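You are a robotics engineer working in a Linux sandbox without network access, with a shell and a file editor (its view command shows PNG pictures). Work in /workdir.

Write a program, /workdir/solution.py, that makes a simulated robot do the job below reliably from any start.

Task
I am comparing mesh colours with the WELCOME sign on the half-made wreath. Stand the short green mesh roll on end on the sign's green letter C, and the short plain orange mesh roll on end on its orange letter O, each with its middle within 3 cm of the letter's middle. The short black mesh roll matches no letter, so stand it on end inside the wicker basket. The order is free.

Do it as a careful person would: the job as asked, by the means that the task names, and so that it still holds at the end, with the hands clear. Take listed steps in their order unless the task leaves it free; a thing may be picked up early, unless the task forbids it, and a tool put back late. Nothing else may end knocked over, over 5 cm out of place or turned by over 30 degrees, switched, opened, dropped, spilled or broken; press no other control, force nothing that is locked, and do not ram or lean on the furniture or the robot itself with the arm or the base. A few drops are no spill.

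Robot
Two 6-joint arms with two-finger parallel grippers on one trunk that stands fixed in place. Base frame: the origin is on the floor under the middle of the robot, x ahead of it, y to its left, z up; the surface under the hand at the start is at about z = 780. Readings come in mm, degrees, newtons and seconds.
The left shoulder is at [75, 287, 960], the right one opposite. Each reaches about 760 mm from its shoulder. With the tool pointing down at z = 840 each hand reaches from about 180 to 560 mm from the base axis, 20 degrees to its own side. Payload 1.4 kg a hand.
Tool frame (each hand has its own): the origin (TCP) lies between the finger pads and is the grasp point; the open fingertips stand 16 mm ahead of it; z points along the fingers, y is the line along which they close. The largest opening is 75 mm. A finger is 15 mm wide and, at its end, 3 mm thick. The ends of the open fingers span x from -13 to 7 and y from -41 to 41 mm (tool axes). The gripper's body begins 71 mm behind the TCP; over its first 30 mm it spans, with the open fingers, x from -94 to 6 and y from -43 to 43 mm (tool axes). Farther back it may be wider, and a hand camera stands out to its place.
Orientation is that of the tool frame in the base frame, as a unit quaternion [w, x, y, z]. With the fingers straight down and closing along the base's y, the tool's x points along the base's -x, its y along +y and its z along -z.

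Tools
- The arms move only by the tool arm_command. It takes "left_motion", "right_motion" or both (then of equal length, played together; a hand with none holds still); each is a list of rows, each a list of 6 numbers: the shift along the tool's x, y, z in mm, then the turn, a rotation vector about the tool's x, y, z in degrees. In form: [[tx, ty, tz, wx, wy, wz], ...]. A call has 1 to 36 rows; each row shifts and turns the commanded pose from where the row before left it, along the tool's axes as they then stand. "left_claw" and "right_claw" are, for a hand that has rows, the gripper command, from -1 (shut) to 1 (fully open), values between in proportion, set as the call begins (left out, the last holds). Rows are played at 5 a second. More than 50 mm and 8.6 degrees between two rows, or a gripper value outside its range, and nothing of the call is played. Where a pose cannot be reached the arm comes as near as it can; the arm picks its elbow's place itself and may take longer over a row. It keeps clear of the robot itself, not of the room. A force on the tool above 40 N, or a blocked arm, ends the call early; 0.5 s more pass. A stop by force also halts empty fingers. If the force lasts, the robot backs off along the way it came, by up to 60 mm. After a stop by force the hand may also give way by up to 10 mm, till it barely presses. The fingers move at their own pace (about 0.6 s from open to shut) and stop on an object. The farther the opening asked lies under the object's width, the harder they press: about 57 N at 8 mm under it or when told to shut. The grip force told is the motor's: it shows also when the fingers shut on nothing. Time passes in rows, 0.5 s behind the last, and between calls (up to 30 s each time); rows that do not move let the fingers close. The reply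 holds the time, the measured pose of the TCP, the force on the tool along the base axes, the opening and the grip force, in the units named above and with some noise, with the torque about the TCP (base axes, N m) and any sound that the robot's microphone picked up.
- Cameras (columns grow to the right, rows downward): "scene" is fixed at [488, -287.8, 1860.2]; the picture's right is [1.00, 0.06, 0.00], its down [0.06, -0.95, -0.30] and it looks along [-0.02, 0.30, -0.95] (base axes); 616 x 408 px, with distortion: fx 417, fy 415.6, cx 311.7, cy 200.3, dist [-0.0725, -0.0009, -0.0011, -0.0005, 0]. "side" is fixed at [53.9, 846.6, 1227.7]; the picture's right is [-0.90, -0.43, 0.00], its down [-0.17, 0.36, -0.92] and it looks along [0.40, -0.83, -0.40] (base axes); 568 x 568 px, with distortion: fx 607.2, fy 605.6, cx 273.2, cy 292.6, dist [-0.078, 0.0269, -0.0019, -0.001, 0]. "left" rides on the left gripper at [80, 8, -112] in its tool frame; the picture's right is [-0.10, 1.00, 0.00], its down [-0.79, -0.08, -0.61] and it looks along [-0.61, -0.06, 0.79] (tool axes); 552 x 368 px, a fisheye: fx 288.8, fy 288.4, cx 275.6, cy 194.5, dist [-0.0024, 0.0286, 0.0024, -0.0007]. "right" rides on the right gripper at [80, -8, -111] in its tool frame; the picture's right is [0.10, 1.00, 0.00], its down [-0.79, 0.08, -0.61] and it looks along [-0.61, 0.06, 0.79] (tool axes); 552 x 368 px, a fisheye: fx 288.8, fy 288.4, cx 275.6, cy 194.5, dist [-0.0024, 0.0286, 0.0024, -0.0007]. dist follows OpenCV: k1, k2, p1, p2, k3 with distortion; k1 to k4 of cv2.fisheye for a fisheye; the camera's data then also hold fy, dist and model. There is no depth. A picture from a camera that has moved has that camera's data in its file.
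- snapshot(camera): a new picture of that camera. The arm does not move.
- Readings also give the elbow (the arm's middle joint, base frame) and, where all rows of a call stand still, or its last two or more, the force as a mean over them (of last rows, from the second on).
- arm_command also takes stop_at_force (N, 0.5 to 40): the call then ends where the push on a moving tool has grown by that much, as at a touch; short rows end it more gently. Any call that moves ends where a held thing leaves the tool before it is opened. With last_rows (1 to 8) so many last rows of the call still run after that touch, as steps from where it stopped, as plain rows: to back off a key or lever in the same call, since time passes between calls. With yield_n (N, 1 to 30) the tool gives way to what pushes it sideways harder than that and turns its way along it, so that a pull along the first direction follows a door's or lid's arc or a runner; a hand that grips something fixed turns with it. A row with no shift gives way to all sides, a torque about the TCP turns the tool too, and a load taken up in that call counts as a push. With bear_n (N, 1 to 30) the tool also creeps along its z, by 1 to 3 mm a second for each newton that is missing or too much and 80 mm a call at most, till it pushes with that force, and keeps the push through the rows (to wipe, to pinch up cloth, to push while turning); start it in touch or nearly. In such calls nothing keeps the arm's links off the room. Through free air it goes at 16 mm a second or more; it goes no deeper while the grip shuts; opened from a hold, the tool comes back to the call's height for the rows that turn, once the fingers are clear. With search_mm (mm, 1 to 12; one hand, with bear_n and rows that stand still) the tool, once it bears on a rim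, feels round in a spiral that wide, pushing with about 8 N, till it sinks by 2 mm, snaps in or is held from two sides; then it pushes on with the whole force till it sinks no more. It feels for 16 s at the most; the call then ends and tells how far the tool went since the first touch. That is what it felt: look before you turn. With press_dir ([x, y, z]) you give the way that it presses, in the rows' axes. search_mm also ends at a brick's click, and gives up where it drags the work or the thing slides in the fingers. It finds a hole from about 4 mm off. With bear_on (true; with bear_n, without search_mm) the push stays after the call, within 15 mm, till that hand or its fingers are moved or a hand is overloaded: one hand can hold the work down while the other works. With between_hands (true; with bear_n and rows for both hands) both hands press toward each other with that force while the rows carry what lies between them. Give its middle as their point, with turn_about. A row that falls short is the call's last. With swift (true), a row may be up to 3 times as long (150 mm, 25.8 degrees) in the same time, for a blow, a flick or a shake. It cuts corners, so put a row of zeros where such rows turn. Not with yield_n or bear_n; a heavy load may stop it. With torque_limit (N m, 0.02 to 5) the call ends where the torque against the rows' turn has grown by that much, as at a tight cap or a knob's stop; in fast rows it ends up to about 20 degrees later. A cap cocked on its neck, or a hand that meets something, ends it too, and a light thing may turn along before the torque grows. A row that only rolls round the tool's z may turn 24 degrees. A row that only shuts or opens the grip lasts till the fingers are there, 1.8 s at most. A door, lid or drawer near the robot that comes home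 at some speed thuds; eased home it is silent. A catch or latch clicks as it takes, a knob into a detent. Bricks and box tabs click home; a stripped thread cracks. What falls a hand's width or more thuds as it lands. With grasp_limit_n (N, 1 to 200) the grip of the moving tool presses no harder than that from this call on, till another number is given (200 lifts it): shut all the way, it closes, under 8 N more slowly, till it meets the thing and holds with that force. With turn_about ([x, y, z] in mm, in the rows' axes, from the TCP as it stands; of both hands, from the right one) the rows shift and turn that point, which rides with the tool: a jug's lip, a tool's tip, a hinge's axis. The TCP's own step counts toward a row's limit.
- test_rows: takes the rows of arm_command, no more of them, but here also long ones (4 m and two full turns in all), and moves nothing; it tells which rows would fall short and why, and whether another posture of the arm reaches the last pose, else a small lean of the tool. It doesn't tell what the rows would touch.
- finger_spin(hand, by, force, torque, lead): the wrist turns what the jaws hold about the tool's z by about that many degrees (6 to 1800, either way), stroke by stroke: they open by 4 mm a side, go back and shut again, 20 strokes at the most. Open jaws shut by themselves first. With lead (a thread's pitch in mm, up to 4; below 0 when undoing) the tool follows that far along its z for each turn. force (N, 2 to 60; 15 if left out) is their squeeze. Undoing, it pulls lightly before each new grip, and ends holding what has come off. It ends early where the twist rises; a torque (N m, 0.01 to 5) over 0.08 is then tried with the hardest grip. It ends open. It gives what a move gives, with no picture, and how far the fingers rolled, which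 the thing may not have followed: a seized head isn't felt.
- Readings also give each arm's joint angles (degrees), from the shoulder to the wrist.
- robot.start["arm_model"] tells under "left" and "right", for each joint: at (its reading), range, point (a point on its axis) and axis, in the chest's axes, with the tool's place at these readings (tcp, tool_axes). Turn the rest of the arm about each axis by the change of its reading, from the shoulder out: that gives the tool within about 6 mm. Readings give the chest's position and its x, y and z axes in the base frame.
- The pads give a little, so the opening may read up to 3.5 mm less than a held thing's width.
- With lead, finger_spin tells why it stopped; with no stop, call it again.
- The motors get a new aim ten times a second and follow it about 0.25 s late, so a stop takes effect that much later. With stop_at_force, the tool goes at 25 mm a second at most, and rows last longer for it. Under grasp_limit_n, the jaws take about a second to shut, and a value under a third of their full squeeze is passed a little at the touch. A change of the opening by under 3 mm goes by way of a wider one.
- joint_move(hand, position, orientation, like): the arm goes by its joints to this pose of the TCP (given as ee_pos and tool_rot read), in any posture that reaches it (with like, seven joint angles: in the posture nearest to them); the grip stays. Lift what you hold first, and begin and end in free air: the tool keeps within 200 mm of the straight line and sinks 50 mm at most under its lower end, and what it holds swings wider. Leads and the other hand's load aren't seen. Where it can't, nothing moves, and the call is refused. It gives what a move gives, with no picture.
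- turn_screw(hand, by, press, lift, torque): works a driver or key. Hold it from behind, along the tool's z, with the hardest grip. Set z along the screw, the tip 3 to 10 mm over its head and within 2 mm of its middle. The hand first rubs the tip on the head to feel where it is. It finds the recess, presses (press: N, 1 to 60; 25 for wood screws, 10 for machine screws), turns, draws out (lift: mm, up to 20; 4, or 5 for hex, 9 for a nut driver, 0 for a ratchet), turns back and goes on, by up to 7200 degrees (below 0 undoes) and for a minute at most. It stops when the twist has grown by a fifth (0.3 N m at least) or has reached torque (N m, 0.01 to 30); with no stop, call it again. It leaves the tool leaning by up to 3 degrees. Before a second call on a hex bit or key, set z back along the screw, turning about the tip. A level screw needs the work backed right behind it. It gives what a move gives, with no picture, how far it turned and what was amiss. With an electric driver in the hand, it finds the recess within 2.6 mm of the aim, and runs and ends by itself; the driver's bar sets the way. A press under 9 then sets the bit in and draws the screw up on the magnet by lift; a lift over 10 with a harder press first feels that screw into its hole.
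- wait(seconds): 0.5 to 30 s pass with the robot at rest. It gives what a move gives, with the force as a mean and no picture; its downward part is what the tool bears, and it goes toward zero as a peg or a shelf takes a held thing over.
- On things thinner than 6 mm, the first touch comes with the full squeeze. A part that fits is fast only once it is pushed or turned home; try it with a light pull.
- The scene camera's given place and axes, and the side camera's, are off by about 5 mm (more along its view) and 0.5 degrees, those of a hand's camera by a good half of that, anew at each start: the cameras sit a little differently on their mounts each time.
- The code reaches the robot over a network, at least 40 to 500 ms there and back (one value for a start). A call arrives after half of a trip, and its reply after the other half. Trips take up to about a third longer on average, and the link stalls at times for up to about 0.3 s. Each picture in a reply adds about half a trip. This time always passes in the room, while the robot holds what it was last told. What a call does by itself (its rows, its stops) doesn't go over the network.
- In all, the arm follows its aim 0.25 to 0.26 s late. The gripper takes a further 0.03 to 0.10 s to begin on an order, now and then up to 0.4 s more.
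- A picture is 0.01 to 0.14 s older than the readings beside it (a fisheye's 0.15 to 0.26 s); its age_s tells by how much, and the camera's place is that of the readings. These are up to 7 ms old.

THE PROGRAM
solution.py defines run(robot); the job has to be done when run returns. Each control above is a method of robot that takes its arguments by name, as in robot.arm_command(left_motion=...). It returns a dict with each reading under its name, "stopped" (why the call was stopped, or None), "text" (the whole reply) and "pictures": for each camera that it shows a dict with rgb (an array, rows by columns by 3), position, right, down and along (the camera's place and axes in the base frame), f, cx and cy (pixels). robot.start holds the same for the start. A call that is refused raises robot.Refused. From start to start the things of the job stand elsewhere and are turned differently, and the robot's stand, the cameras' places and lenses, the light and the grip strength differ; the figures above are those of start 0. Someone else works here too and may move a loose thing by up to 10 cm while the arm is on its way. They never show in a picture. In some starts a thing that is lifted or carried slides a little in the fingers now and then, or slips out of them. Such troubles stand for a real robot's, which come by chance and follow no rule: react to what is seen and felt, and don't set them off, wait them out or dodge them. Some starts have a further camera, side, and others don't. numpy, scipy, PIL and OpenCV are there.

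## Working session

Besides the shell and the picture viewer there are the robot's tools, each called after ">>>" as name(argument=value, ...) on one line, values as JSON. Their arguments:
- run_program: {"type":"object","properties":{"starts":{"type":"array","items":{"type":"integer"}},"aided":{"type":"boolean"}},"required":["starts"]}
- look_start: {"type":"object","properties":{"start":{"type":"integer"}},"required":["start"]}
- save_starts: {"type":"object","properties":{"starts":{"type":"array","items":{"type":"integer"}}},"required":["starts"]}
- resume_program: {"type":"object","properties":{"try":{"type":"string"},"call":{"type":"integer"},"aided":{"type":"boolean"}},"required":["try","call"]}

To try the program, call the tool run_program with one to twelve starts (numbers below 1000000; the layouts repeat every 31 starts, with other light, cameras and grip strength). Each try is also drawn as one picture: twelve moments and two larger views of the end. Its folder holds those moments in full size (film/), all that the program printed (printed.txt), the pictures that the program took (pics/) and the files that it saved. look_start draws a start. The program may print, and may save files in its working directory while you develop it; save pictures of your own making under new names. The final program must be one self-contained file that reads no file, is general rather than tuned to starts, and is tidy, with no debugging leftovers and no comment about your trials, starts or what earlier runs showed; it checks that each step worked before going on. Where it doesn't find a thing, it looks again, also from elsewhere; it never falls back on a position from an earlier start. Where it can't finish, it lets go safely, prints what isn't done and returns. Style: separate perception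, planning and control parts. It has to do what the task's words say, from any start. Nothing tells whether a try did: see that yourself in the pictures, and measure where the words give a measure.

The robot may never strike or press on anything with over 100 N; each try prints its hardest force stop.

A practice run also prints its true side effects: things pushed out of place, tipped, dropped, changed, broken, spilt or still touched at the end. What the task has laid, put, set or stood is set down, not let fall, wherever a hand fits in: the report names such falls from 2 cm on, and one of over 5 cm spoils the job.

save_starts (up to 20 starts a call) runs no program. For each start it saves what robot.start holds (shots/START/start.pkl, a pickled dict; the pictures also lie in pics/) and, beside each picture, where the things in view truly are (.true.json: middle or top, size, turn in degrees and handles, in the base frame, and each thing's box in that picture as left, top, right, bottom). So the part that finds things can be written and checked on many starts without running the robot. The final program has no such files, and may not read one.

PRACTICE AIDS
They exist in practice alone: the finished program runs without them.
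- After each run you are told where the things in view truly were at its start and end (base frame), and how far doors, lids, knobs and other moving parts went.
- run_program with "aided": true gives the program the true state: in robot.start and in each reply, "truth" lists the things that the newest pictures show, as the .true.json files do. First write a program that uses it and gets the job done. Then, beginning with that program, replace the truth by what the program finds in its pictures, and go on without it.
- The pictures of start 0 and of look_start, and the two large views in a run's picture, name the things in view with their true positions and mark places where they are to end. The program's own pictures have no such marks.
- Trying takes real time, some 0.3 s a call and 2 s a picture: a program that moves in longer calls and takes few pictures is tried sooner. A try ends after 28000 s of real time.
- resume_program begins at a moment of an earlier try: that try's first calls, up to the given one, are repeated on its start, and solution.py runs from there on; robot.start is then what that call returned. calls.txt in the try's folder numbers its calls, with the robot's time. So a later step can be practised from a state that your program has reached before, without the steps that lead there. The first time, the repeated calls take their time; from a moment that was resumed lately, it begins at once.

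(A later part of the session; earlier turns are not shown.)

```bash
cd /workdir && wc -l parts/*.py dev/*.py && cat parts/0_model.py parts/1a_view.py
```

```text
  270 parts/0_model.py
  188 parts/1a_view.py
   55 parts/1c_eyes.py
  357 parts/2_planning.py
  142 parts/3_control.py
  123 parts/4_job.py
   31 dev/cal.py
   16 dev/cal2.py
   32 dev/cal3.py
    9 dev/cal4.py
   18 dev/cal5.py
   37 dev/calposes.py
   20 dev/common.py
   26 dev/exp3.py
   32 dev/exp4.py
   49 dev/exp_base.py
   28 dev/finger.py
   14 dev/fr.py
   28 dev/geo.py
   49 dev/harness.py
   15 dev/joint.py
   16 dev/joint2.py
   22 dev/joint3.py
   16 dev/joint4.py
    9 dev/joint5.py
   18 dev/kin0.py
   28 dev/lib.py
   19 dev/parkposes.py
   29 dev/plan_test.py
   18 dev/show.py
   36 dev/signavg.py
   27 dev/stats.py
   12 dev/trace.py
   18 dev/truth_eyes.py
 1807 total
"""Stand the green and the orange mesh roll on the C and the O of the WELCOME sign,
and the black one in the wicker basket.

The program loops: look at the table, choose the easiest roll that is not in its place,
move it, and look again. Parts: model, perception, planning, control, job.
Lengths are in mm, angles in degrees, places in the robot's base frame.
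"""
from dataclasses import dataclass, field, replace
from itertools import product

import cv2
import numpy as np
from scipy.ndimage import map_coordinates
from scipy.optimize import least_squares
from scipy.sparse.csgraph import dijkstra
from scipy.spatial import Delaunay
from scipy.spatial.transform import Rotation

# --------------------------------------------------------------------------------------
# Model: the things and the robot
# --------------------------------------------------------------------------------------

UP = np.array([0.0, 0.0, 1.0])
TABLE_Z = 780.0
ROLL_RADIUS, ROLL_LENGTH = 27.5, 140.0

SIGN_Z = TABLE_Z + 22
SIGN_HALF = np.array([238.0, 76.0])
# The middles of the letters in the sign's own frame: x along the word, y to the letters' heads.
LETTERS = np.array([[64.2 * i, 1.55 * i * i] for i in range(-3, 4)])
LETTER_OF = {"green": LETTERS["WELCOME".index("C")], "orange": LETTERS["WELCOME".index("O")]}

BASKET_FLOOR_Z, BASKET_RIM_Z = TABLE_Z + 8, TABLE_Z + 90
BASKET_RIM_HALF, BASKET_FOOT_HALF = np.array([130.0, 100.0]), np.array([112.0, 82.0])
BASKET_WALL = 12.0

ERRANDS = {"green": "on the letter C", "orange": "on the letter O", "black": "in the basket"}

HANDS = ("left", "right")
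OPEN_WIDTH = 75.0


def turn(axis, degrees):
    """Rotation matrices about coordinate axis 0, 1 or 2."""
    angle = np.radians(degrees)
    i, j = (axis + 1) % 3, (axis + 2) % 3
    matrix = np.zeros(np.shape(angle) + (3, 3))
    matrix[..., axis, axis] = 1
    matrix[..., i, i] = matrix[..., j, j] = np.cos(angle)
    matrix[..., j, i] = np.sin(angle)
    matrix[..., i, j] = -np.sin(angle)
    return matrix


def norm(vectors):
    return np.sqrt(np.einsum("...i,...i", vectors, vectors))


def unit(vectors):
    return vectors / (norm(vectors)[..., None] + 1e-12)


def wrap(degrees):
    return (degrees + 180) % 360 - 180


def atan2(y, x):
    return np.degrees(np.arctan2(y, x))


def ramp(value, low, high):
    return np.clip((value - low) / (high - low), 0, 1)


def lattice(half_x, half_y, step):
    """A grid of points centred on zero, as rows by columns by 2."""
    xs, ys = (step * np.arange(-(half // step), half // step + 1) for half in (half_x, half_y))
    return np.stack(np.meshgrid(xs, ys), -1).astype(float)


def cube(half):
    """All whole-numbered points in space with coordinates from -half to half."""
    return np.indices((2 * half + 1,) * 3).reshape(3, -1).T - float(half)


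def at_height(xy, z):
    return np.concatenate([xy, np.broadcast_to(z, xy.shape[:-1])[..., None]], -1)


def swing(start, end):
    """The smallest rotation that takes one unit vector to another."""
    cross = np.cross(start, end)
    return Rotation.from_rotvec(unit(cross) * np.arctan2(norm(cross), start @ end)).as_matrix()


def tool_axes(pose):
    """A pose is (x, y, z, heading, lean, pitch): pitch 0 is level, 90 fingers down,
    and lean is the slope of the line along which the fingers close."""
    return turn(2, pose[..., 3]) @ turn(0, pose[..., 4]) @ turn(1, 90 + pose[..., 5])


def as_pose(position, axes):
    heading = atan2(-axes[..., 0, 1], axes[..., 1, 1])
    lean = np.degrees(np.arcsin(np.clip(axes[..., 2, 1], -1, 1)))
    pitch = atan2(-axes[..., 2, 2], -axes[..., 2, 0])
    return np.concatenate([position, np.stack([heading, lean, pitch], -1)], -1)


def raised(pose, height):
    return pose + np.multiply.outer(height, [0, 0, 1, 0, 0, 0])


@dataclass
class Roll:
    centre: np.ndarray
    axis: np.ndarray

    @classmethod
    def on_end(cls, xy, surface_z, axis=UP):
        foot = np.array([xy[0], xy[1], surface_z + ROLL_RADIUS * norm(axis[:2])])
        return cls(foot + axis * ROLL_LENGTH / 2, axis)

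    @classmethod
    def lying(cls, xy, surface_z, heading):
        return cls(np.array([xy[0], xy[1], surface_z + ROLL_RADIUS]), turn(2, heading)[:, 0])

    @property
    def stands(self):
        return abs(self.axis[2]) > 0.9

    @property
    def foot(self):
        return self.centre - np.copysign(ROLL_LENGTH / 2, self.axis[2]) * self.axis

    def in_tool(self, pose):
        axes = tool_axes(pose)
        return Roll((self.centre - pose[:3]) @ axes, self.axis @ axes)

    def from_tool(self, pose):
        axes = tool_axes(pose)
        return Roll(pose[:3] + axes @ self.centre, axes @ self.axis)


@dataclass
class Frame:
    """Where the sign or the basket is on the table."""
    origin: np.ndarray
    yaw: float

    def to_base(self, xy):
        return self.origin + xy @ turn(2, self.yaw)[:2, :2].T

    def points(self, xy, z):
        return at_height(self.to_base(xy), z)

    def to_own(self, points):
        return (points[..., :2] - self.origin) @ turn(2, self.yaw)[:2, :2]


@dataclass
class World:
    sign: Frame = None
    basket: Frame = None
    rolls: dict = field(default_factory=dict)

    def without(self, colour):
        return replace(self, rolls={c: roll for c, roll in self.rolls.items() if c != colour})

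    def surface_z(self, points):
        """The height of what a roll at these places rests on."""
        z = np.full(points.shape[:-1], TABLE_Z)
        for frame, half, top in ((self.sign, SIGN_HALF, SIGN_Z),
                                 (self.basket, BASKET_FOOT_HALF, BASKET_FLOOR_Z)):
            if frame is not None:
                z = np.where((np.abs(frame.to_own(points)) < half).all(-1), top, z)
        return z


class Chain:
    """One arm's kinematics and shape.

    Joints: base yaw, shoulder, elbow, wrist pitch, wrist yaw, wrist roll.
    """
    SHOULDER, UPPER_ARM = np.array([20.0, 0, 0]), np.array([0, 0, 264.0])
    FOREARM, WRIST, HAND = np.array([-60.0, 0, 245]), np.array([0, 0, 74.0]), np.array([44, 0, 166.3])
    # The elbow stays a little bent, since the arm is unsteady at full stretch.
    LOWEST, HIGHEST = np.array([-120, -84, 34, -85, -85, -114]), np.array([120, 114, 172, 85, 85, 114])
    # Balls that cover a finger (x, z, radius) and the gripper with its camera (x, y, z, radius).
    FINGER = np.array([[-3, 12, 4], [3, -10, 6], [-28, -10, 5], [-2, -32, 10], [-55, -32, 8],
                       [-6, -52, 14], [-45, -52, 12], [-85, -55, 10]], float)
    GRIPPER = np.array([[-15, -25, -78, 22], [-15, 25, -78, 22], [-70, -25, -82, 26],
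                        [-70, 25, -82, 26], [-44, 0, -115, 32], [-44, 0, -165, 34], [10, 0, -122, 8],
                        [35, 0, -122, 10], [60, 0, -122, 12], [87, 0, -119, 21]], float)

    def __init__(self, hand, offsets=0.0, shift=0.0):
        """The arm's joints truly stand `offsets` from their readings, and all of it `shift` away."""
        self.side = 1 if hand == "left" else -1
        self.base = np.array([60.0, 300.0 * self.side, 960.0]) + shift
        self.offsets = offsets

    def links(self, q):
        """The joints' places from the shoulder to the TCP, the wrist's axes and the tool's."""
        q = q + self.offsets
        plane = turn(2, q[..., 0])
        slopes = np.cumsum(q[..., 1:4], -1)
        places = [self.base + plane @ self.SHOULDER]
        for i, link in enumerate((self.UPPER_ARM, self.FOREARM, self.WRIST)):
            wrist = plane @ turn(1, slopes[..., i])
            places.append(places[-1] + wrist @ link)
        tool = wrist @ turn(0, -q[..., 4]) @ turn(2, q[..., 5])
        return places + [places[-1] + tool @ self.HAND], wrist, tool

    def joints(self, pose):
        """The joint angles for poses, and the degrees left to the nearest limit."""
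        tool = tool_axes(pose)
        centre = pose[..., :3] - tool @ self.HAND - self.base
        yaw = atan2(centre[..., 1], centre[..., 0])
        local = turn(2, -yaw) @ tool
        slope = 90 + atan2(-local[..., 2, 2], local[..., 0, 2])
        wrist = turn(1, slope) @ self.WRIST
        out = norm(centre[..., :2]) - self.SHOULDER[0] - wrist[..., 0]
        up = centre[..., 2] - wrist[..., 2]
        upper, fore = norm(self.UPPER_ARM), norm(self.FOREARM)
        bend = np.arccos(np.clip((out**2 + up**2 - upper**2 - fore**2) / (2 * upper * fore), -1, 1))
        shoulder = atan2(out, up) - atan2(fore * np.sin(bend), upper + fore * np.cos(bend))
        elbow = np.degrees(bend) - atan2(self.FOREARM[0], self.FOREARM[2])
        q = np.stack([yaw, shoulder, elbow, slope - shoulder - elbow,
                      np.degrees(np.arcsin(np.clip(local[..., 1, 2], -1, 1))),
                      atan2(local[..., 1, 0], local[..., 1, 1])], -1) - self.offsets
        return q, np.minimum(q - self.LOWEST, self.HIGHEST - q).min(-1)

    def pose(self, q):
        places, _, tool = self.links(q)
        return as_pose(places[-1], tool)

    def from_reading(self, angles):
        a, s = angles, self.side
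        return np.array([-s * a[0], a[1], a[3], a[4], s * (a[5] - 90), -s * a[6]])

    def to_reading(self, q):
        s = self.side
        return np.array([-s * q[0], q[1], 0, q[2], q[3], 90 + s * q[4], -s * q[5]])

    def balls(self, q, width, load=None):
        """Centres and radii of balls that cover the arm and the roll it holds (in tool axes)."""
        (shoulder, elbow, pitch_joint, yaw_joint, tcp), wrist, tool = self.links(q)
        x, z, radius = self.FINGER.T
        hand = [np.column_stack([x, s * (width / 2 + radius), z, radius]) for s in (-1, 1)]
        hand.append(self.GRIPPER)
        if load is not None:
            along = np.linspace(-1, 1, 5)[:, None] * (ROLL_LENGTH / 2 - ROLL_RADIUS)
            hand.append(np.column_stack([load.centre + along * load.axis, np.full(5, ROLL_RADIUS)]))
        hand = np.vstack(hand)
        arm = [yaw_joint - 62 * wrist[..., 0]]
        arm += [pitch_joint + t * (elbow - pitch_joint) for t in np.linspace(0, 1, 6)]
        arm += [elbow + t * (shoulder - elbow) for t in (0.2, 0.4, 0.6)]
        centres = tcp[..., None, :] + hand[:, :3] @ np.swapaxes(tool, -1, -2)
        return (np.concatenate([centres, np.stack(arm, -2)], -2),
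                np.concatenate([hand[:, 3], np.full(len(arm), 38.0)]))


    def hulls(self, q, width):
        """Sets of points whose convex hulls cover the arm, closely so at the fingers."""
        places, _, tool = self.links(q)
        finger = np.array([[9, -2, 19], [9, 5, 19], [-17, -3, 3], [-94, -3, -60], [8, 21, -50], [-20, 27, -72]])
        parts = [(finger + [0, width / 2, 0]) * [1, s, 1] for s in (-1, 1)]
        parts.append(np.array([[x, y, z] for x in (-94, 6) for y in (-45, 45) for z in (-68, -130)]))
        centres, radii = (part[2 * len(self.FINGER) + 4:] for part in self.balls(q, width))
        return [places[-1] + part @ tool.T for part in parts] + [
            centre + 1.2 * radius * unit(cube(1)) for centre, radius in zip(centres, radii)]


# --------------------------------------------------------------------------------------
# Perception: pictures, the sign, and calibration on it
# --------------------------------------------------------------------------------------

def tones(rgb):
    """Brightness, red over green and green over blue, all as logarithms."""
    red, green, blue = cv2.split(np.log(np.float32(rgb) + 8))
    return cv2.merge([(red + green + blue) / 3, red - green, green - blue])


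@dataclass
class Camera:
    """A lens, its place, and its axes (columns: the picture's right, its down, the view)."""
    lens: dict
    position: np.ndarray
    axes: np.ndarray

    @classmethod
    def of(cls, picture):
        axes = np.column_stack([picture[key] for key in ("right", "down", "along")])
        return cls(picture, np.array(picture["position"], float), axes)

    def moved(self, shift, rotation=np.eye(3)):
        return Camera(self.lens, shift + rotation @ self.position, rotation @ self.axes)

    def rays(self, points):
        return unit((points - self.position) @ self.axes)

    def pixels(self, points):
        x, y, z = np.moveaxis(np.float32(self.rays(points)), -1, 0)
        lens, k = self.lens, np.float32([*self.lens.get("dist", ()), 0, 0, 0, 0, 0])
        if lens.get("model") == "fisheye":
            across = np.hypot(x, y) + 1e-9
            angle = np.arctan2(across, z)
            scale = angle * np.polyval([k[3], k[2], k[1], k[0], 1], angle ** 2) / across
            u, v, in_front = x * scale, y * scale, z > 0.1
        else:
            x, y = x / np.maximum(z, 0.4), y / np.maximum(z, 0.4)
            r2 = x * x + y * y
            scale = np.polyval([k[4], k[1], k[0], 1], r2) + 2 * (k[2] * y + k[3] * x)
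            u, v, in_front = x * scale + k[3] * r2, y * scale + k[2] * r2, z > 0.55
        u = np.where(in_front, lens["f"] * u + lens["cx"], -1e4)
        return np.float32(np.stack([u, lens.get("fy", lens["f"]) * v + lens["cy"]], -1))


class View:
    """A picture with its camera. What the robot's own parts hide in it is unknown."""

    def __init__(self, rgb, camera, hulls):
        self.camera, self.tones = camera, tones(rgb)
        self.veil = np.zeros(rgb.shape[:2] + (1,), np.float32)
        for pixels in map(camera.pixels, hulls):
            if np.abs(pixels).max() < 5000:
                cv2.fillConvexPoly(self.veil, cv2.convexHull(np.int32(pixels.round())), np.nan)

    def sample(self, image, points):
        """The image's values where a 2D array of points shows; NaN outside the picture."""
        return cv2.remap(image, self.camera.pixels(points), None, cv2.INTER_LINEAR,
                         borderValue=(np.nan,) * 4)

    def pixel_size(self, points):
        return norm(points - self.camera.position) / self.camera.lens["f"]

    def plan_view(self, points):
        """The tones at a grid of points, with the unknown ones made neutral."""
        values = self.sample(self.tones + self.veil, points)
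        return np.where(np.isnan(values), self.tones.mean((0, 1)), values)


def draw_sign():
    """The print of the sign at 1 mm a pixel, rows along the sign's y, the C in the middle."""
    orange, cream, purple, green = (235, 155, 90), (234, 218, 190), (205, 158, 208), (180, 192, 110)
    oval = turn(2, np.arange(45, 406, 15.0))[:, :2, 0] * [14.5, 19.5]
    e = [(11, 20), (-11, 20), (-11, 0), (6, 0), (-11, 0), (-11, -20), (11, -20)]
    strokes = ([(-19, 20), (-9, -20), (0, 19), (9, -20), (19, 20)], e, [(-10, 20), (-10, -20), (11, -20)],
               oval[:19] * [1.2, 1] + [4, 0], oval, [(-16, -20), (-16, 20), (0, -5), (16, 20), (16, -20)], e)
    flag = [(-29, 42), (29, 42), (29, -25), (0, -50), (-29, -25)]
    image = np.full((121, 461, 3), (168, 112, 95), np.uint8)
    for middle, colour, stroke in zip(LETTERS, (orange, cream, purple, green) * 2, strokes):
        frame = Frame(middle + [230, 60], middle[0] / 33)
        outline, letter = (np.int32(16 * frame.to_base(np.array(shape))) for shape in (flag, stroke))
        cv2.fillPoly(image, [outline], colour, cv2.LINE_AA, 4)
        cv2.polylines(image, [letter], False, (70, 55, 45), 5, cv2.LINE_AA, 4)
    return tones(cv2.GaussianBlur(image, (0, 0), 2))


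SIGN_PRINT = draw_sign()


def best_match(image, pattern):
    """The best correlation, and its offset in pixels from the middle of the image."""
    scores = cv2.matchTemplate(image, np.ascontiguousarray(pattern), cv2.TM_CCOEFF_NORMED)
    _, best, _, (x, y) = cv2.minMaxLoc(scores)
    near = np.pad(scores, 1, "edge")[y:y + 3, x:x + 3]
    finer = [(a - c) / (2 * (a - 2 * b + c) - 1e-9) for a, b, c in (near[1], near[:, 1])]
    return best, np.add([x, y], finer) - (np.array(scores.shape[::-1]) - 1) / 2


def search_sign(view):
    """Roughly where the sign shows, anywhere on the table."""
    found = []
    for yaw in range(-180, 180, 6):
        frame = Frame(np.array([650.0, 0]), yaw)
        image = view.plan_view(frame.points(lattice(830, 660, 5), SIGN_Z))
        score, offset = best_match(cv2.blur(image, (3, 3)), cv2.blur(SIGN_PRINT, (15, 15))[::5, ::5])
        found.append((score, Frame(frame.to_base(5 * offset), yaw)))
    return max(found, key=lambda item: item[0])[1]


def turn_to_sign(view, sign):
    """The view's camera, turned by up to some degrees so that the sign shows about where it is."""
    camera = view.camera
    turns = Rotation.from_rotvec(1.25 * cube(8), degrees=True).as_matrix()
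    offsets = sign.points(lattice(230, 60, 10).reshape(-1, 2), SIGN_Z) - camera.position
    seen = view.sample(cv2.GaussianBlur(view.tones, (0, 0), 2.5), camera.position + offsets @ turns)
    seen = np.where(np.isnan(seen), view.tones.mean((0, 1)), seen)
    seen = unit((seen - seen.mean(1, keepdims=True)).reshape(len(turns), -1))
    scores = seen @ cv2.blur(SIGN_PRINT, (15, 15))[::10, ::10].ravel()
    return replace(camera, axes=turns[scores.argmax()] @ camera.axes)


def sight_letters(view, sign, reach):
    """The numbers of the letters that show near their places, and the points where they show."""
    numbers, points = [], []
    for number, middle in enumerate(LETTERS):
        pattern = cv2.getRectSubPix(cv2.blur(SIGN_PRINT[..., 0], (5, 5)), (53, 59), middle + [230, 60])
        image = view.plan_view(sign.points(middle + lattice(26 + reach, 29 + reach, 1), SIGN_Z))
        score, offset = best_match(cv2.blur(image[..., 0], (5, 5)), pattern)
        hidden = np.isnan(view.sample(view.veil, sign.points(middle + offset + lattice(20, 20, 10), SIGN_Z)))
        DBG.append(score if not hidden.any() else np.nan)
        if score > 0.7 and np.abs(offset).max() < reach - 1 and not hidden.any():
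            numbers.append(number)
            points.append(sign.points(middle + offset, SIGN_Z))
    return np.array(numbers, int), np.reshape(points, (-1, 3))


def fit_sign(views, near):
    """The sign's frame from the letters that show near a first guess, or None if too few do."""
    sightings = [sight_letters(view, near, 16) for view in views]
    numbers, points = (np.concatenate(part) for part in zip(*sightings))
    if len(set(numbers)) < 3:
        return None
    fit = least_squares(lambda x: (Frame(x[:2], x[2]).to_base(LETTERS[numbers]) - points[:, :2]).ravel(),
                        [*near.origin, near.yaw], loss="soft_l1")
    return Frame(fit.x[:2], fit.x[2]) if np.median(np.abs(fit.fun)) < 3 else None


def find_sign(view):
    return fit_sign([view], search_sign(view))


def fit_mount(mount, pictures):
    """Shift a hand camera (in tool axes) so that the open fingers show where they are."""
    corners = np.array([[-60, 37.5, -62], [-17, 37.5, 1], [7, 37.5, 16], [7, 38.8, 16], [6, 47.4, -20]])
    outward = np.repeat([[0, -1, 0], [0, -1, 0], [0.8, 0, 0.6], [0, 1, 0]], [8, 3, 2, 8], 0)
    outline = np.vstack([np.linspace(a, b, count + 2)[1:-1]
                         for a, b, count in zip(corners, corners[1:], [8, 3, 2, 8])])
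    outline, outward = (np.vstack([part, part * [1, -1, 1]]) for part in (outline, outward))
    brightness = np.mean([tones(rgb)[..., 0] for rgb in pictures], 0)
    for step in (1.2, 0.25):
        shifts = step * cube(10)
        outside, inside = (cv2.remap(brightness, mount.pixels(outline + side * outward - shifts[:, None]),
                                     None, cv2.INTER_LINEAR) for side in (0.7, -0.7))
        mount = mount.moved(shifts[(outside - inside).mean(1).argmax()])
    return mount


def mounted(mount, chain, joints):
    places, _, tool = chain.links(joints)
    return mount.moved(places[-1], tool)


def fit_chain(hand, mount, sightings):
    """The arm's true kinematics, from sightings (joints, known points, the camera's rays to them).

    Also gives the typical misfit in degrees.
    """
    usual = np.array([0.6, 0.25, 0.25, 2.5, 2, 2, 15, 15, 4])

    def misfits(x):
        chain = Chain(hand, x[:6], x[6:])
        return np.degrees(np.vstack([mounted(mount, chain, joints).rays(points) - rays
                                     for joints, points, rays in sightings]))

    fit = least_squares(lambda x: np.append(np.arcsinh(misfits(x) / 0.4), x / usual), np.zeros(9), x_scale=usual)
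    return Chain(hand, fit.x[:6], fit.x[6:]), np.median(norm(misfits(fit.x)))
```

```bash
cd /workdir && cat parts/1c_eyes.py parts/2_planning.py
```

```text
# --------------------------------------------------------------------------------------
# Perception: the cameras together
# --------------------------------------------------------------------------------------

@dataclass
class Shot:
    """A picture, with each arm's joint angles and opening when it was taken."""
    name: str
    rgb: np.ndarray
    postures: dict


class Eyes:
    def __init__(self, link, arms):
        self.link, self.arms = link, arms
        # The hands' cameras are kept in tool axes, the fixed ones in the base frame.
        self.cameras = {name: Camera.of(picture) for name, picture in link.readings["pictures"].items()}
        for hand in HANDS:
            back = Rotation.from_quat(np.roll(link.readings[f"{hand}_tool_rot"], -1)).as_matrix().T
            self.cameras[hand] = self.cameras[hand].moved(-back @ link.readings[f"{hand}_ee_pos"], back)
        self.fixed = [name for name in self.cameras if name not in HANDS]

    def shoot(self, *names):
        self.link.call("wait", seconds=0.5)
        postures = {hand: (arm.joints, arm.width) for hand, arm in self.arms.items()}
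        return [Shot(name, self.link.call("snapshot", camera=name)["pictures"][name]["rgb"], postures)
                for name in names]

    def view(self, shot):
        camera = self.cameras[shot.name]
        if shot.name in HANDS:
            camera = mounted(camera, self.arms[shot.name].chain, shot.postures[shot.name][0])
        return View(shot.rgb, camera, [hull for hand, posture in shot.postures.items()
                                       for hull in self.arms[hand].chain.hulls(*posture)])

    def calibrate(self, arm, shots, sign):
        """Fit the arm's camera and kinematics to its pictures of the sign. Tells if that worked."""
        self.cameras[arm.hand] = fit_mount(self.cameras[arm.hand], [shot.rgb for shot in shots])
        for first in (True, False, False):
            sightings = []
            for shot in shots:
                view = self.view(shot)
                if first:
                    view.camera = turn_to_sign(view, sign)
                numbers, points = sight_letters(view, sign, 20)
                if len(numbers) >= 3:
                    sightings.append((shot.postures[arm.hand][0], sign.points(LETTERS[numbers], SIGN_Z),
                                      view.camera.rays(points)))
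            if len(sightings) < 2:
                return False
            arm.chain, misfit = fit_chain(arm.hand, self.cameras[arm.hand], sightings)
        print('misfit', misfit, [len(s[1]) for s in sightings])
        return misfit < 0.7

# --------------------------------------------------------------------------------------
# Planning
# --------------------------------------------------------------------------------------

GRIP_DEPTH = 30.0        # the TCP's distance from the roll's upper end
GRIP_AHEAD = 5.0         # the roll's axis lies this far ahead of the TCP
GRIP_PITCHES = {6: 2.0, 10: 0.5, 15: 0.0, 25: 0.0, 35: 0.5, 45: 0.3, 55: 0.0, 65: 0.0, 80: 0.3,
                100: 1.0, 115: 1.0, 130: 1.0, 150: 1.0, -45: 1.0, -30: 1.0, -10: 1.0}    # with costs
HOVER = 62.0             # from a grasp up to where the fingers are clear of the roll
LIFT = 32.0              # a carried roll's height over what it passes
ROOMY, TIGHT = 45.0, 6.0    # clearances that cost nothing, and that are just allowed
LETTER_SPREAD = 11.0     # each roll keeps this far off its letter's middle, for the fingers' sake
LETTER_AIM, LETTER_ACCEPT = 22.0, 26.0
CLEAR_Z = TABLE_Z + 190  # with the TCP this high, a steep hand passes over everything
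# Polar poses (see Space.polar) of the left hand, with the bearing counted from the sign's.
SIGN_VIEWS = np.array([[400, 30, 1030, 20, -30, 75], [650, 15, 1030, -20, 30, 35],
                       [600, -15, 1030, 40, -30, 45], [400, -30, 1070, 20, 30, 55]], float)
AWKWARD = 14.0           # beyond this cost a roll is rather moved in two steps


def beyond(*excesses):
    """Signed distance to a box or cylinder, from the excess over its half size in each direction."""
    return (np.sqrt(sum(np.maximum(e, 0) ** 2 for e in excesses))
            + np.minimum(np.maximum.reduce(excesses), 0))


def block_distance(xy, z, half, top):
    return beyond(np.abs(xy[..., 0]) - half[0], np.abs(xy[..., 1]) - half[1], z - top)


def roll_distance(roll, points):
    offset = points - roll.centre
    along = offset @ roll.axis
    across = np.sqrt(np.maximum(norm(offset) ** 2 - along ** 2, 0))
    return beyond(across - ROLL_RADIUS, np.abs(along) - ROLL_LENGTH / 2)


def basket_wall_distance(basket, points):
    z = points[..., 2]
    flare = np.clip((z - TABLE_Z) / (BASKET_RIM_Z - TABLE_Z), 0, 1)[..., None]
    half = BASKET_FOOT_HALF + flare * (BASKET_RIM_HALF - BASKET_FOOT_HALF)
    corner = 25.0
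    excess = np.abs(basket.to_own(points)) - half + corner
    outside = beyond(excess[..., 0], excess[..., 1]) - corner
    return beyond(np.abs(outside + BASKET_WALL / 2) - BASKET_WALL / 2, z - BASKET_RIM_Z)


class Space:
    """The room that one arm has among the things, the trunk and the other arm."""

    def __init__(self, chain, world, other_arm):
        self.chain, self.world = chain, world
        centres, radii = other_arm
        self.other_centres, self.other_radii = centres[::3], radii[::3] + 20

    def clearance(self, q, load=None):
        """The least gap in each posture. Gaps to surfaces of well-known height count for more."""
        world = self.world
        points, radii = self.chain.balls(q, OPEN_WIDTH if load is None else 2 * ROLL_RADIUS, load)
        xy, z = points[..., :2], points[..., 2]
        gaps = [(1.5, z - TABLE_Z - 2),
                (1.3, beyond(np.abs(xy[..., 0] - 57) - 118, np.abs(xy[..., 1]) - 420, np.abs(z - 865) - 30)),
                (1.0, norm(xy - [-30, 0]) - 30)]
        gaps += [(1.0, roll_distance(roll, points)) for roll in world.rolls.values()]
        if world.basket is not None:
            gaps.append((1.2, basket_wall_distance(world.basket, points)))
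        if world.sign is not None:
            own = world.sign.to_own(points)
            gaps.append((1.5, block_distance(own, z, SIGN_HALF, SIGN_Z)))
            gaps.append((1.5, block_distance(own, z, [170, 112], SIGN_Z - 8)))    # wire frame
            gaps.append((1.0, block_distance(own - [-175, 135], z, [105, 95], TABLE_Z + 110)))    # curls
        gaps += [(1.0, norm(points - c) - r) for c, r in zip(self.other_centres, self.other_radii)]
        return np.min([weight * (gap - radii).min(-1) for weight, gap in gaps], 0)

    def rate(self, poses, load=None):
        """Joint angles, margins to their limits and clearances (-inf out of reach) of poses."""
        q, margin = self.chain.joints(poses)
        clearance = np.full(margin.shape, -np.inf)
        if (margin >= 0).any():
            clearance[margin >= 0] = self.clearance(q[margin >= 0], load)
        return q, margin, clearance

    def above(self, poses, height):
        """The poses raised, and drawn back or tilted up as little as the arm's reach needs."""
        poses = raised(poses, height)
        back = unit(self.chain.base[:2] - poses[..., :2])
        for _ in range(8 + int(height) // 6):
            q, _ = self.chain.joints(poses)
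            poses[..., :2] += 2.5 * back * (q[..., 2:3] < Chain.LOWEST[2] + 0.5)
            poses[..., 5] -= 1.5 * (q[..., 3] > Chain.HIGHEST[3] - 1)
        return poses

    def polar(self, poses):
        """Poses as radius and bearing from the shoulder, with the heading against the bearing."""
        out = poses.copy()
        xy = poses[..., :2] - self.chain.base[:2]
        out[..., 0], out[..., 1] = norm(xy), atan2(xy[..., 1], xy[..., 0])
        out[..., 3] = wrap(poses[..., 3] - out[..., 1])
        return out

    def cartesian(self, polar):
        out = polar.copy()
        out[..., :2] = self.chain.base[:2] + polar[..., :1] * turn(2, polar[..., 1])[..., :2, 0]
        out[..., 3] = polar[..., 3] + polar[..., 1]
        return out

    def route(self, start, goal, load=None):
        """The cheapest way between two poses as (poses, cost), or None.

        Cost grows with length, with nearness to things, and with the height of a carried roll.
        """
        ends = self.polar(np.array([start, goal]))
        end_clearance = self.clearance(self.chain.joints(np.array([start, goal]))[0], load).min()
        random = np.random.default_rng(0)
        for count in (0, 36, 80):
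            nodes = np.vstack([ends, self.waypoints(ends, count, random)]) if count else ends
            first, second = np.triu_indices(len(nodes), 1)
            lengths = travel(self.cartesian(nodes[first]), self.cartesian(nodes[second])) + 1
            steps = np.ceil(lengths / 20).astype(int) + 1
            edge = np.repeat(np.arange(len(steps)), steps)
            share = (np.arange(len(edge)) - (np.cumsum(steps) - steps)[edge] + 0.5) / steps[edge]
            polar = nodes[first][edge] + share[:, None] * (nodes[second] - nodes[first])[edge]
            _, _, clearance = self.rate(self.cartesian(polar), load)
            if not count and clearance.min() < min(end_clearance - 2, ROOMY):
                continue
            toll = 1 + 3 * crowding(clearance, min(TIGHT, end_clearance - 2))
            if load is not None:
                toll += np.maximum(polar[:, 2] - ends[:, 2].min(), 0) / 40
            graph = np.zeros((len(nodes), len(nodes)))
            graph[first, second] = np.bincount(edge, toll) * lengths / steps + 30
            costs, previous = dijkstra(graph, directed=False, indices=1, return_predecessors=True)
            if np.isfinite(costs[0]):
                way, node = [ends[:1]], 0
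                while node != 1:
                    way.append(np.linspace(nodes[node], nodes[previous[node]], 41)[1:])
                    node = previous[node]
                return self.cartesian(np.vstack(way)), costs[0]
        return None

    def waypoints(self, ends, count, random):
        """Polar poses over both ends of a way, and scattered round the line between them."""
        over = [self.polar(self.above(self.cartesian(ends), height)) for height in (45, 90, 140)]
        share = random.uniform(0, 1, (count, 3))[:, [0, 0, 0, 1, 2, 2]]
        scattered = ends[0] + share * (ends[1] - ends[0])
        scattered += random.normal(0, [70, 15, 0, 20, 0, 0], (count, 6))
        scattered[::2, 2] += random.uniform(0, 170, len(scattered[::2]))
        nodes = np.vstack(over + [scattered])
        return nodes[self.chain.joints(self.cartesian(nodes))[1] >= 0]

    def best_grasps(self, rolls, grip):
        """For each of the rolls, the cost and the pose of the best way to hold it with this grip."""
        spins = turn(2, np.arange(-180, 180, 6.0)) @ swing(grip.axis, UP)
        spins = np.concatenate([spins, turn(0, 180.0) @ spins])
        axes = np.array([swing(UP, roll.axis) for roll in rolls])[:, None] @ spins
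        poses = as_pose(np.array([roll.centre for roll in rolls])[:, None] - axes @ grip.centre, axes)
        q, _, clearance = self.rate(poses)
        fine = clearance > TIGHT
        if fine.any():
            clearance[fine] = np.minimum(clearance[fine], self.rate(self.above(poses[fine], HOVER))[2])
        margins = np.minimum(q - Chain.LOWEST, Chain.HIGHEST - q)
        costs = crowding(clearance, TIGHT) + (q[..., 4] / 60) ** 2 + (q[..., 5] / 90) ** 2
        costs += (ramp(margins, 8, 0) ** 2).sum(-1) + (poses[..., 4] / 15) ** 2
        best = costs.argmin(1)
        return costs.min(1), poses[np.arange(len(rolls)), best]

    def look_pose(self, grasp):
        """A pose over a grasp, clear of all standing rolls, from which the hand sees the place."""
        pose = grasp.copy()
        pose[2], pose[5] = CLEAR_Z, np.clip(pose[5], 45, 90)
        return self.above(raised(pose, -150), 150)

    def sign_views(self, sign):
        """Poses from which the hand sees the sign, with the wrist turned in different ways."""
        side = self.chain.side
        polar = SIGN_VIEWS * [1, side, 1, side, side, 1]
        polar[:, 1] += atan2(*(sign.origin - self.chain.base[:2])[::-1])
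        return self.cartesian(polar)


def crowding(clearance, least):
    """The cost of passing so near to something."""
    return np.where(clearance > least, (np.clip(ROOMY - clearance, 0, 60) / 16) ** 3, np.inf)


def travel(start, end):
    """About how far the parts of the hand move between poses."""
    return norm(end[..., :3] - start[..., :3]) + 2.5 * norm(wrap(end[..., 3:] - start[..., 3:]))


def nominal_grip(pitch):
    """A standing roll, in the axes of a tool that holds it at this pitch."""
    roll = Roll(np.array([GRIP_AHEAD, 0, GRIP_DEPTH - ROLL_LENGTH / 2]), UP)
    return roll.in_tool(np.array([0, 0, 0, 0, 0, pitch], float))


GRIPS = [(nominal_grip(pitch), cost) for pitch, cost in GRIP_PITCHES.items()]


def pose_for(grip, roll, near):
    """The pose closest to `near` in which a roll held as `grip` comes to be where `roll` is."""
    axes = tool_axes(near)
    held_axis = axes @ grip.axis
    axes = swing(held_axis, roll.axis * np.sign(held_axis @ roll.axis)) @ axes
    return as_pose(roll.centre - axes @ grip.centre, axes)


def is_done(world, colour):
    roll = world.rolls.get(colour)
    if roll is None or not roll.stands:
        return False
    if colour == "black":
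        return world.basket is not None and (
            np.abs(world.basket.to_own(roll.centre)) < BASKET_FOOT_HALF - ROLL_RADIUS).all()
    return world.sign is not None and (
        norm(world.sign.to_own(roll.centre) - LETTER_OF[colour]) < LETTER_ACCEPT)


def free_of_rolls(world, spots, gap):
    """Which of these places for a roll keep the gap to all others."""
    points = np.array([[spot.centre + t * spot.axis for t in (-45, 0, 45)] for spot in spots])
    free = np.ones(len(spots), bool)
    for roll in world.rolls.values():
        free &= roll_distance(roll, points).min(1) > ROLL_RADIUS + gap
    return free


def goal_spots(world, colour):
    """The places where a roll may end, and their costs."""
    if colour == "black":
        own = lattice(45, 15, 15).reshape(-1, 2)
        costs = norm(own / [30, 15]) ** 2
        spots = [Roll.on_end(xy, BASKET_FLOOR_Z) for xy in world.basket.to_base(own)]
    else:
        letter = LETTER_OF[colour]
        outward = np.sign(letter[0] - np.mean(list(LETTER_OF.values()), 0)[0])
        middle = world.sign.to_base(letter)
        inward = unit(min((Chain(hand).base[:2] - middle for hand in HANDS), key=norm))
        spots, costs = [], []
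        # A letter at the end of the arm's reach is met a little short, or with the foot first.
        for spread, short, tilt in product(LETTER_SPREAD - np.arange(0, 9, 4), range(0, 22, 3), (0, 2, 4, 6)):
            if np.hypot(spread, short) <= LETTER_AIM:
                axis = np.append(np.sin(np.radians(tilt)) * inward, np.cos(np.radians(tilt)))
                xy = world.sign.to_base(letter + [outward * spread, -short])
                spots.append(Roll.on_end(xy, SIGN_Z, axis))
                costs.append(((LETTER_SPREAD - spread) / 2.5) ** 2 + (short / 5) ** 2 + (tilt / 2.5) ** 2)
    return spots, np.where(free_of_rolls(world.without(colour), spots, 12), costs, np.inf)


def staging_spots(world, colour):
    """Free places to put a roll down and take it anew: between the things, so on the table."""
    sign, roll = world.sign, world.rolls[colour]
    corners = [r.centre[:2] for r in world.rolls.values()] + [world.basket.origin]
    corners += list(sign.to_base(SIGN_HALF * [[1, -1], [-1, -1]]))
    xy = np.mean(corners, 0) + lattice(400, 600, 50).reshape(-1, 2)
    xy = xy[Delaunay(corners).find_simplex(xy) >= 0]
    reach = 70 if roll.stands else 110
    xy = xy[(np.abs(sign.to_own(xy)) > SIGN_HALF + reach + 20).any(1)
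            & (np.abs(world.basket.to_own(xy)) > BASKET_RIM_HALF + reach).any(1)]
    spots = [Roll.on_end(p, TABLE_Z) for p in xy]
    if not roll.stands:
        spots += [Roll.lying(p, TABLE_Z, heading) for p in xy[::2] for heading in (0, 45, 90, 135)]
    free = free_of_rolls(world.without(colour), spots, 50) if spots else []
    return [spot for spot, is_free in zip(spots, free) if is_free]


@dataclass
class Transfer:
    """One roll, taken by one hand and put down at a spot."""
    cost: float
    colour: str
    hand: str
    grip: Roll
    pick: np.ndarray
    place: np.ndarray
    spot: Roll


def carry_height(world, roll):
    """How far a roll is lifted off its place, or held over it, at the ends of its way."""
    in_basket = world.surface_z(roll.centre) == BASKET_FLOOR_Z
    return LIFT + in_basket * (BASKET_RIM_Z - BASKET_FLOOR_Z)


def transfers(spaces, colour, roll, spots, spot_costs):
    """The best transfer to any of the spots, for each hand and grip that allows one."""
    for hand, space in spaces.items():
        for grip, grip_cost in GRIPS:
            (pick_cost,), (pick,) = space.best_grasps([roll], grip)
            if np.isfinite(pick_cost):
                costs, places = space.best_grasps(spots, grip)
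                costs += spot_costs + pick_cost + grip_cost
                i = costs.argmin()
                if np.isfinite(costs[i]):
                    yield Transfer(costs[i], colour, hand, grip, pick, places[i], spots[i])


def onward_costs(spaces, starts, spots, spot_costs):
    """For each start, the cost of the best transfer from there to any of the spots."""
    best = np.full(len(starts), np.inf)
    for space in spaces.values():
        for grip, grip_cost in GRIPS:
            place_cost = (space.best_grasps(spots, grip)[0] + spot_costs).min()
            if np.isfinite(place_cost):
                best = np.minimum(best, space.best_grasps(starts, grip)[0] + place_cost + grip_cost)
    return best


def best_carried(world, spaces, candidates):
    """Of the cheapest candidates, the best one with its way from pick to place counted in."""
    best = None
    for plan in sorted(candidates, key=lambda plan: plan.cost)[:4]:
        if best is not None and plan.cost + 3 > best.cost:
            break
        space = spaces[plan.hand]
        found = space.route(space.above(plan.pick, carry_height(world, world.rolls[plan.colour])),
                            space.above(plan.place, carry_height(world, plan.spot)),
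                            plan.grip)
        if found is not None and (best is None or plan.cost + found[1] / 400 < best.cost):
            best = replace(plan, cost=plan.cost + found[1] / 400)
    return best


def plan_transfer(world, spaces, colour):
    """The next transfer for a roll: to its goal, or else to a place from which it can get there."""
    roll = world.rolls[colour]
    spots, spot_costs = goal_spots(world, colour)
    best = best_carried(world, spaces, transfers(spaces, colour, roll, spots, spot_costs))
    stages = staging_spots(world, colour) if best is None or best.cost > AWKWARD else []
    if stages:
        costs = onward_costs(spaces, stages, spots, spot_costs) + AWKWARD / 2
        staged = best_carried(world, spaces, transfers(spaces, colour, roll, stages, costs))
        if best is None or (staged is not None and staged.cost < best.cost):
            best = staged
    return best


def placing_cost(world, spaces, colour):
    spots, spot_costs = goal_spots(world, colour)
    return min((space.best_grasps(spots, grip)[0] + spot_costs).min()
               for space in spaces.values() for grip, _ in GRIPS)


def choose_transfer(world, colours, spaces_in):
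    """The transfer to do next: an easy one that does not block the way to the other letter."""
    rated = []
    for colour in colours:
        plan = plan_transfer(world, spaces_in(world.without(colour)), colour)
        if plan is None:
            continue
        rating = plan.cost
        for other in set(colours) & set(LETTER_OF) - {colour} if colour in LETTER_OF else ():
            after = replace(world, rolls={**world.rolls, colour: plan.spot})
            rating += min(placing_cost(after, spaces_in(after.without(other)), other), 100) - 3
        rated.append((rating, plan))
    return min(rated, key=lambda item: item[0])[1] if rated else None
```

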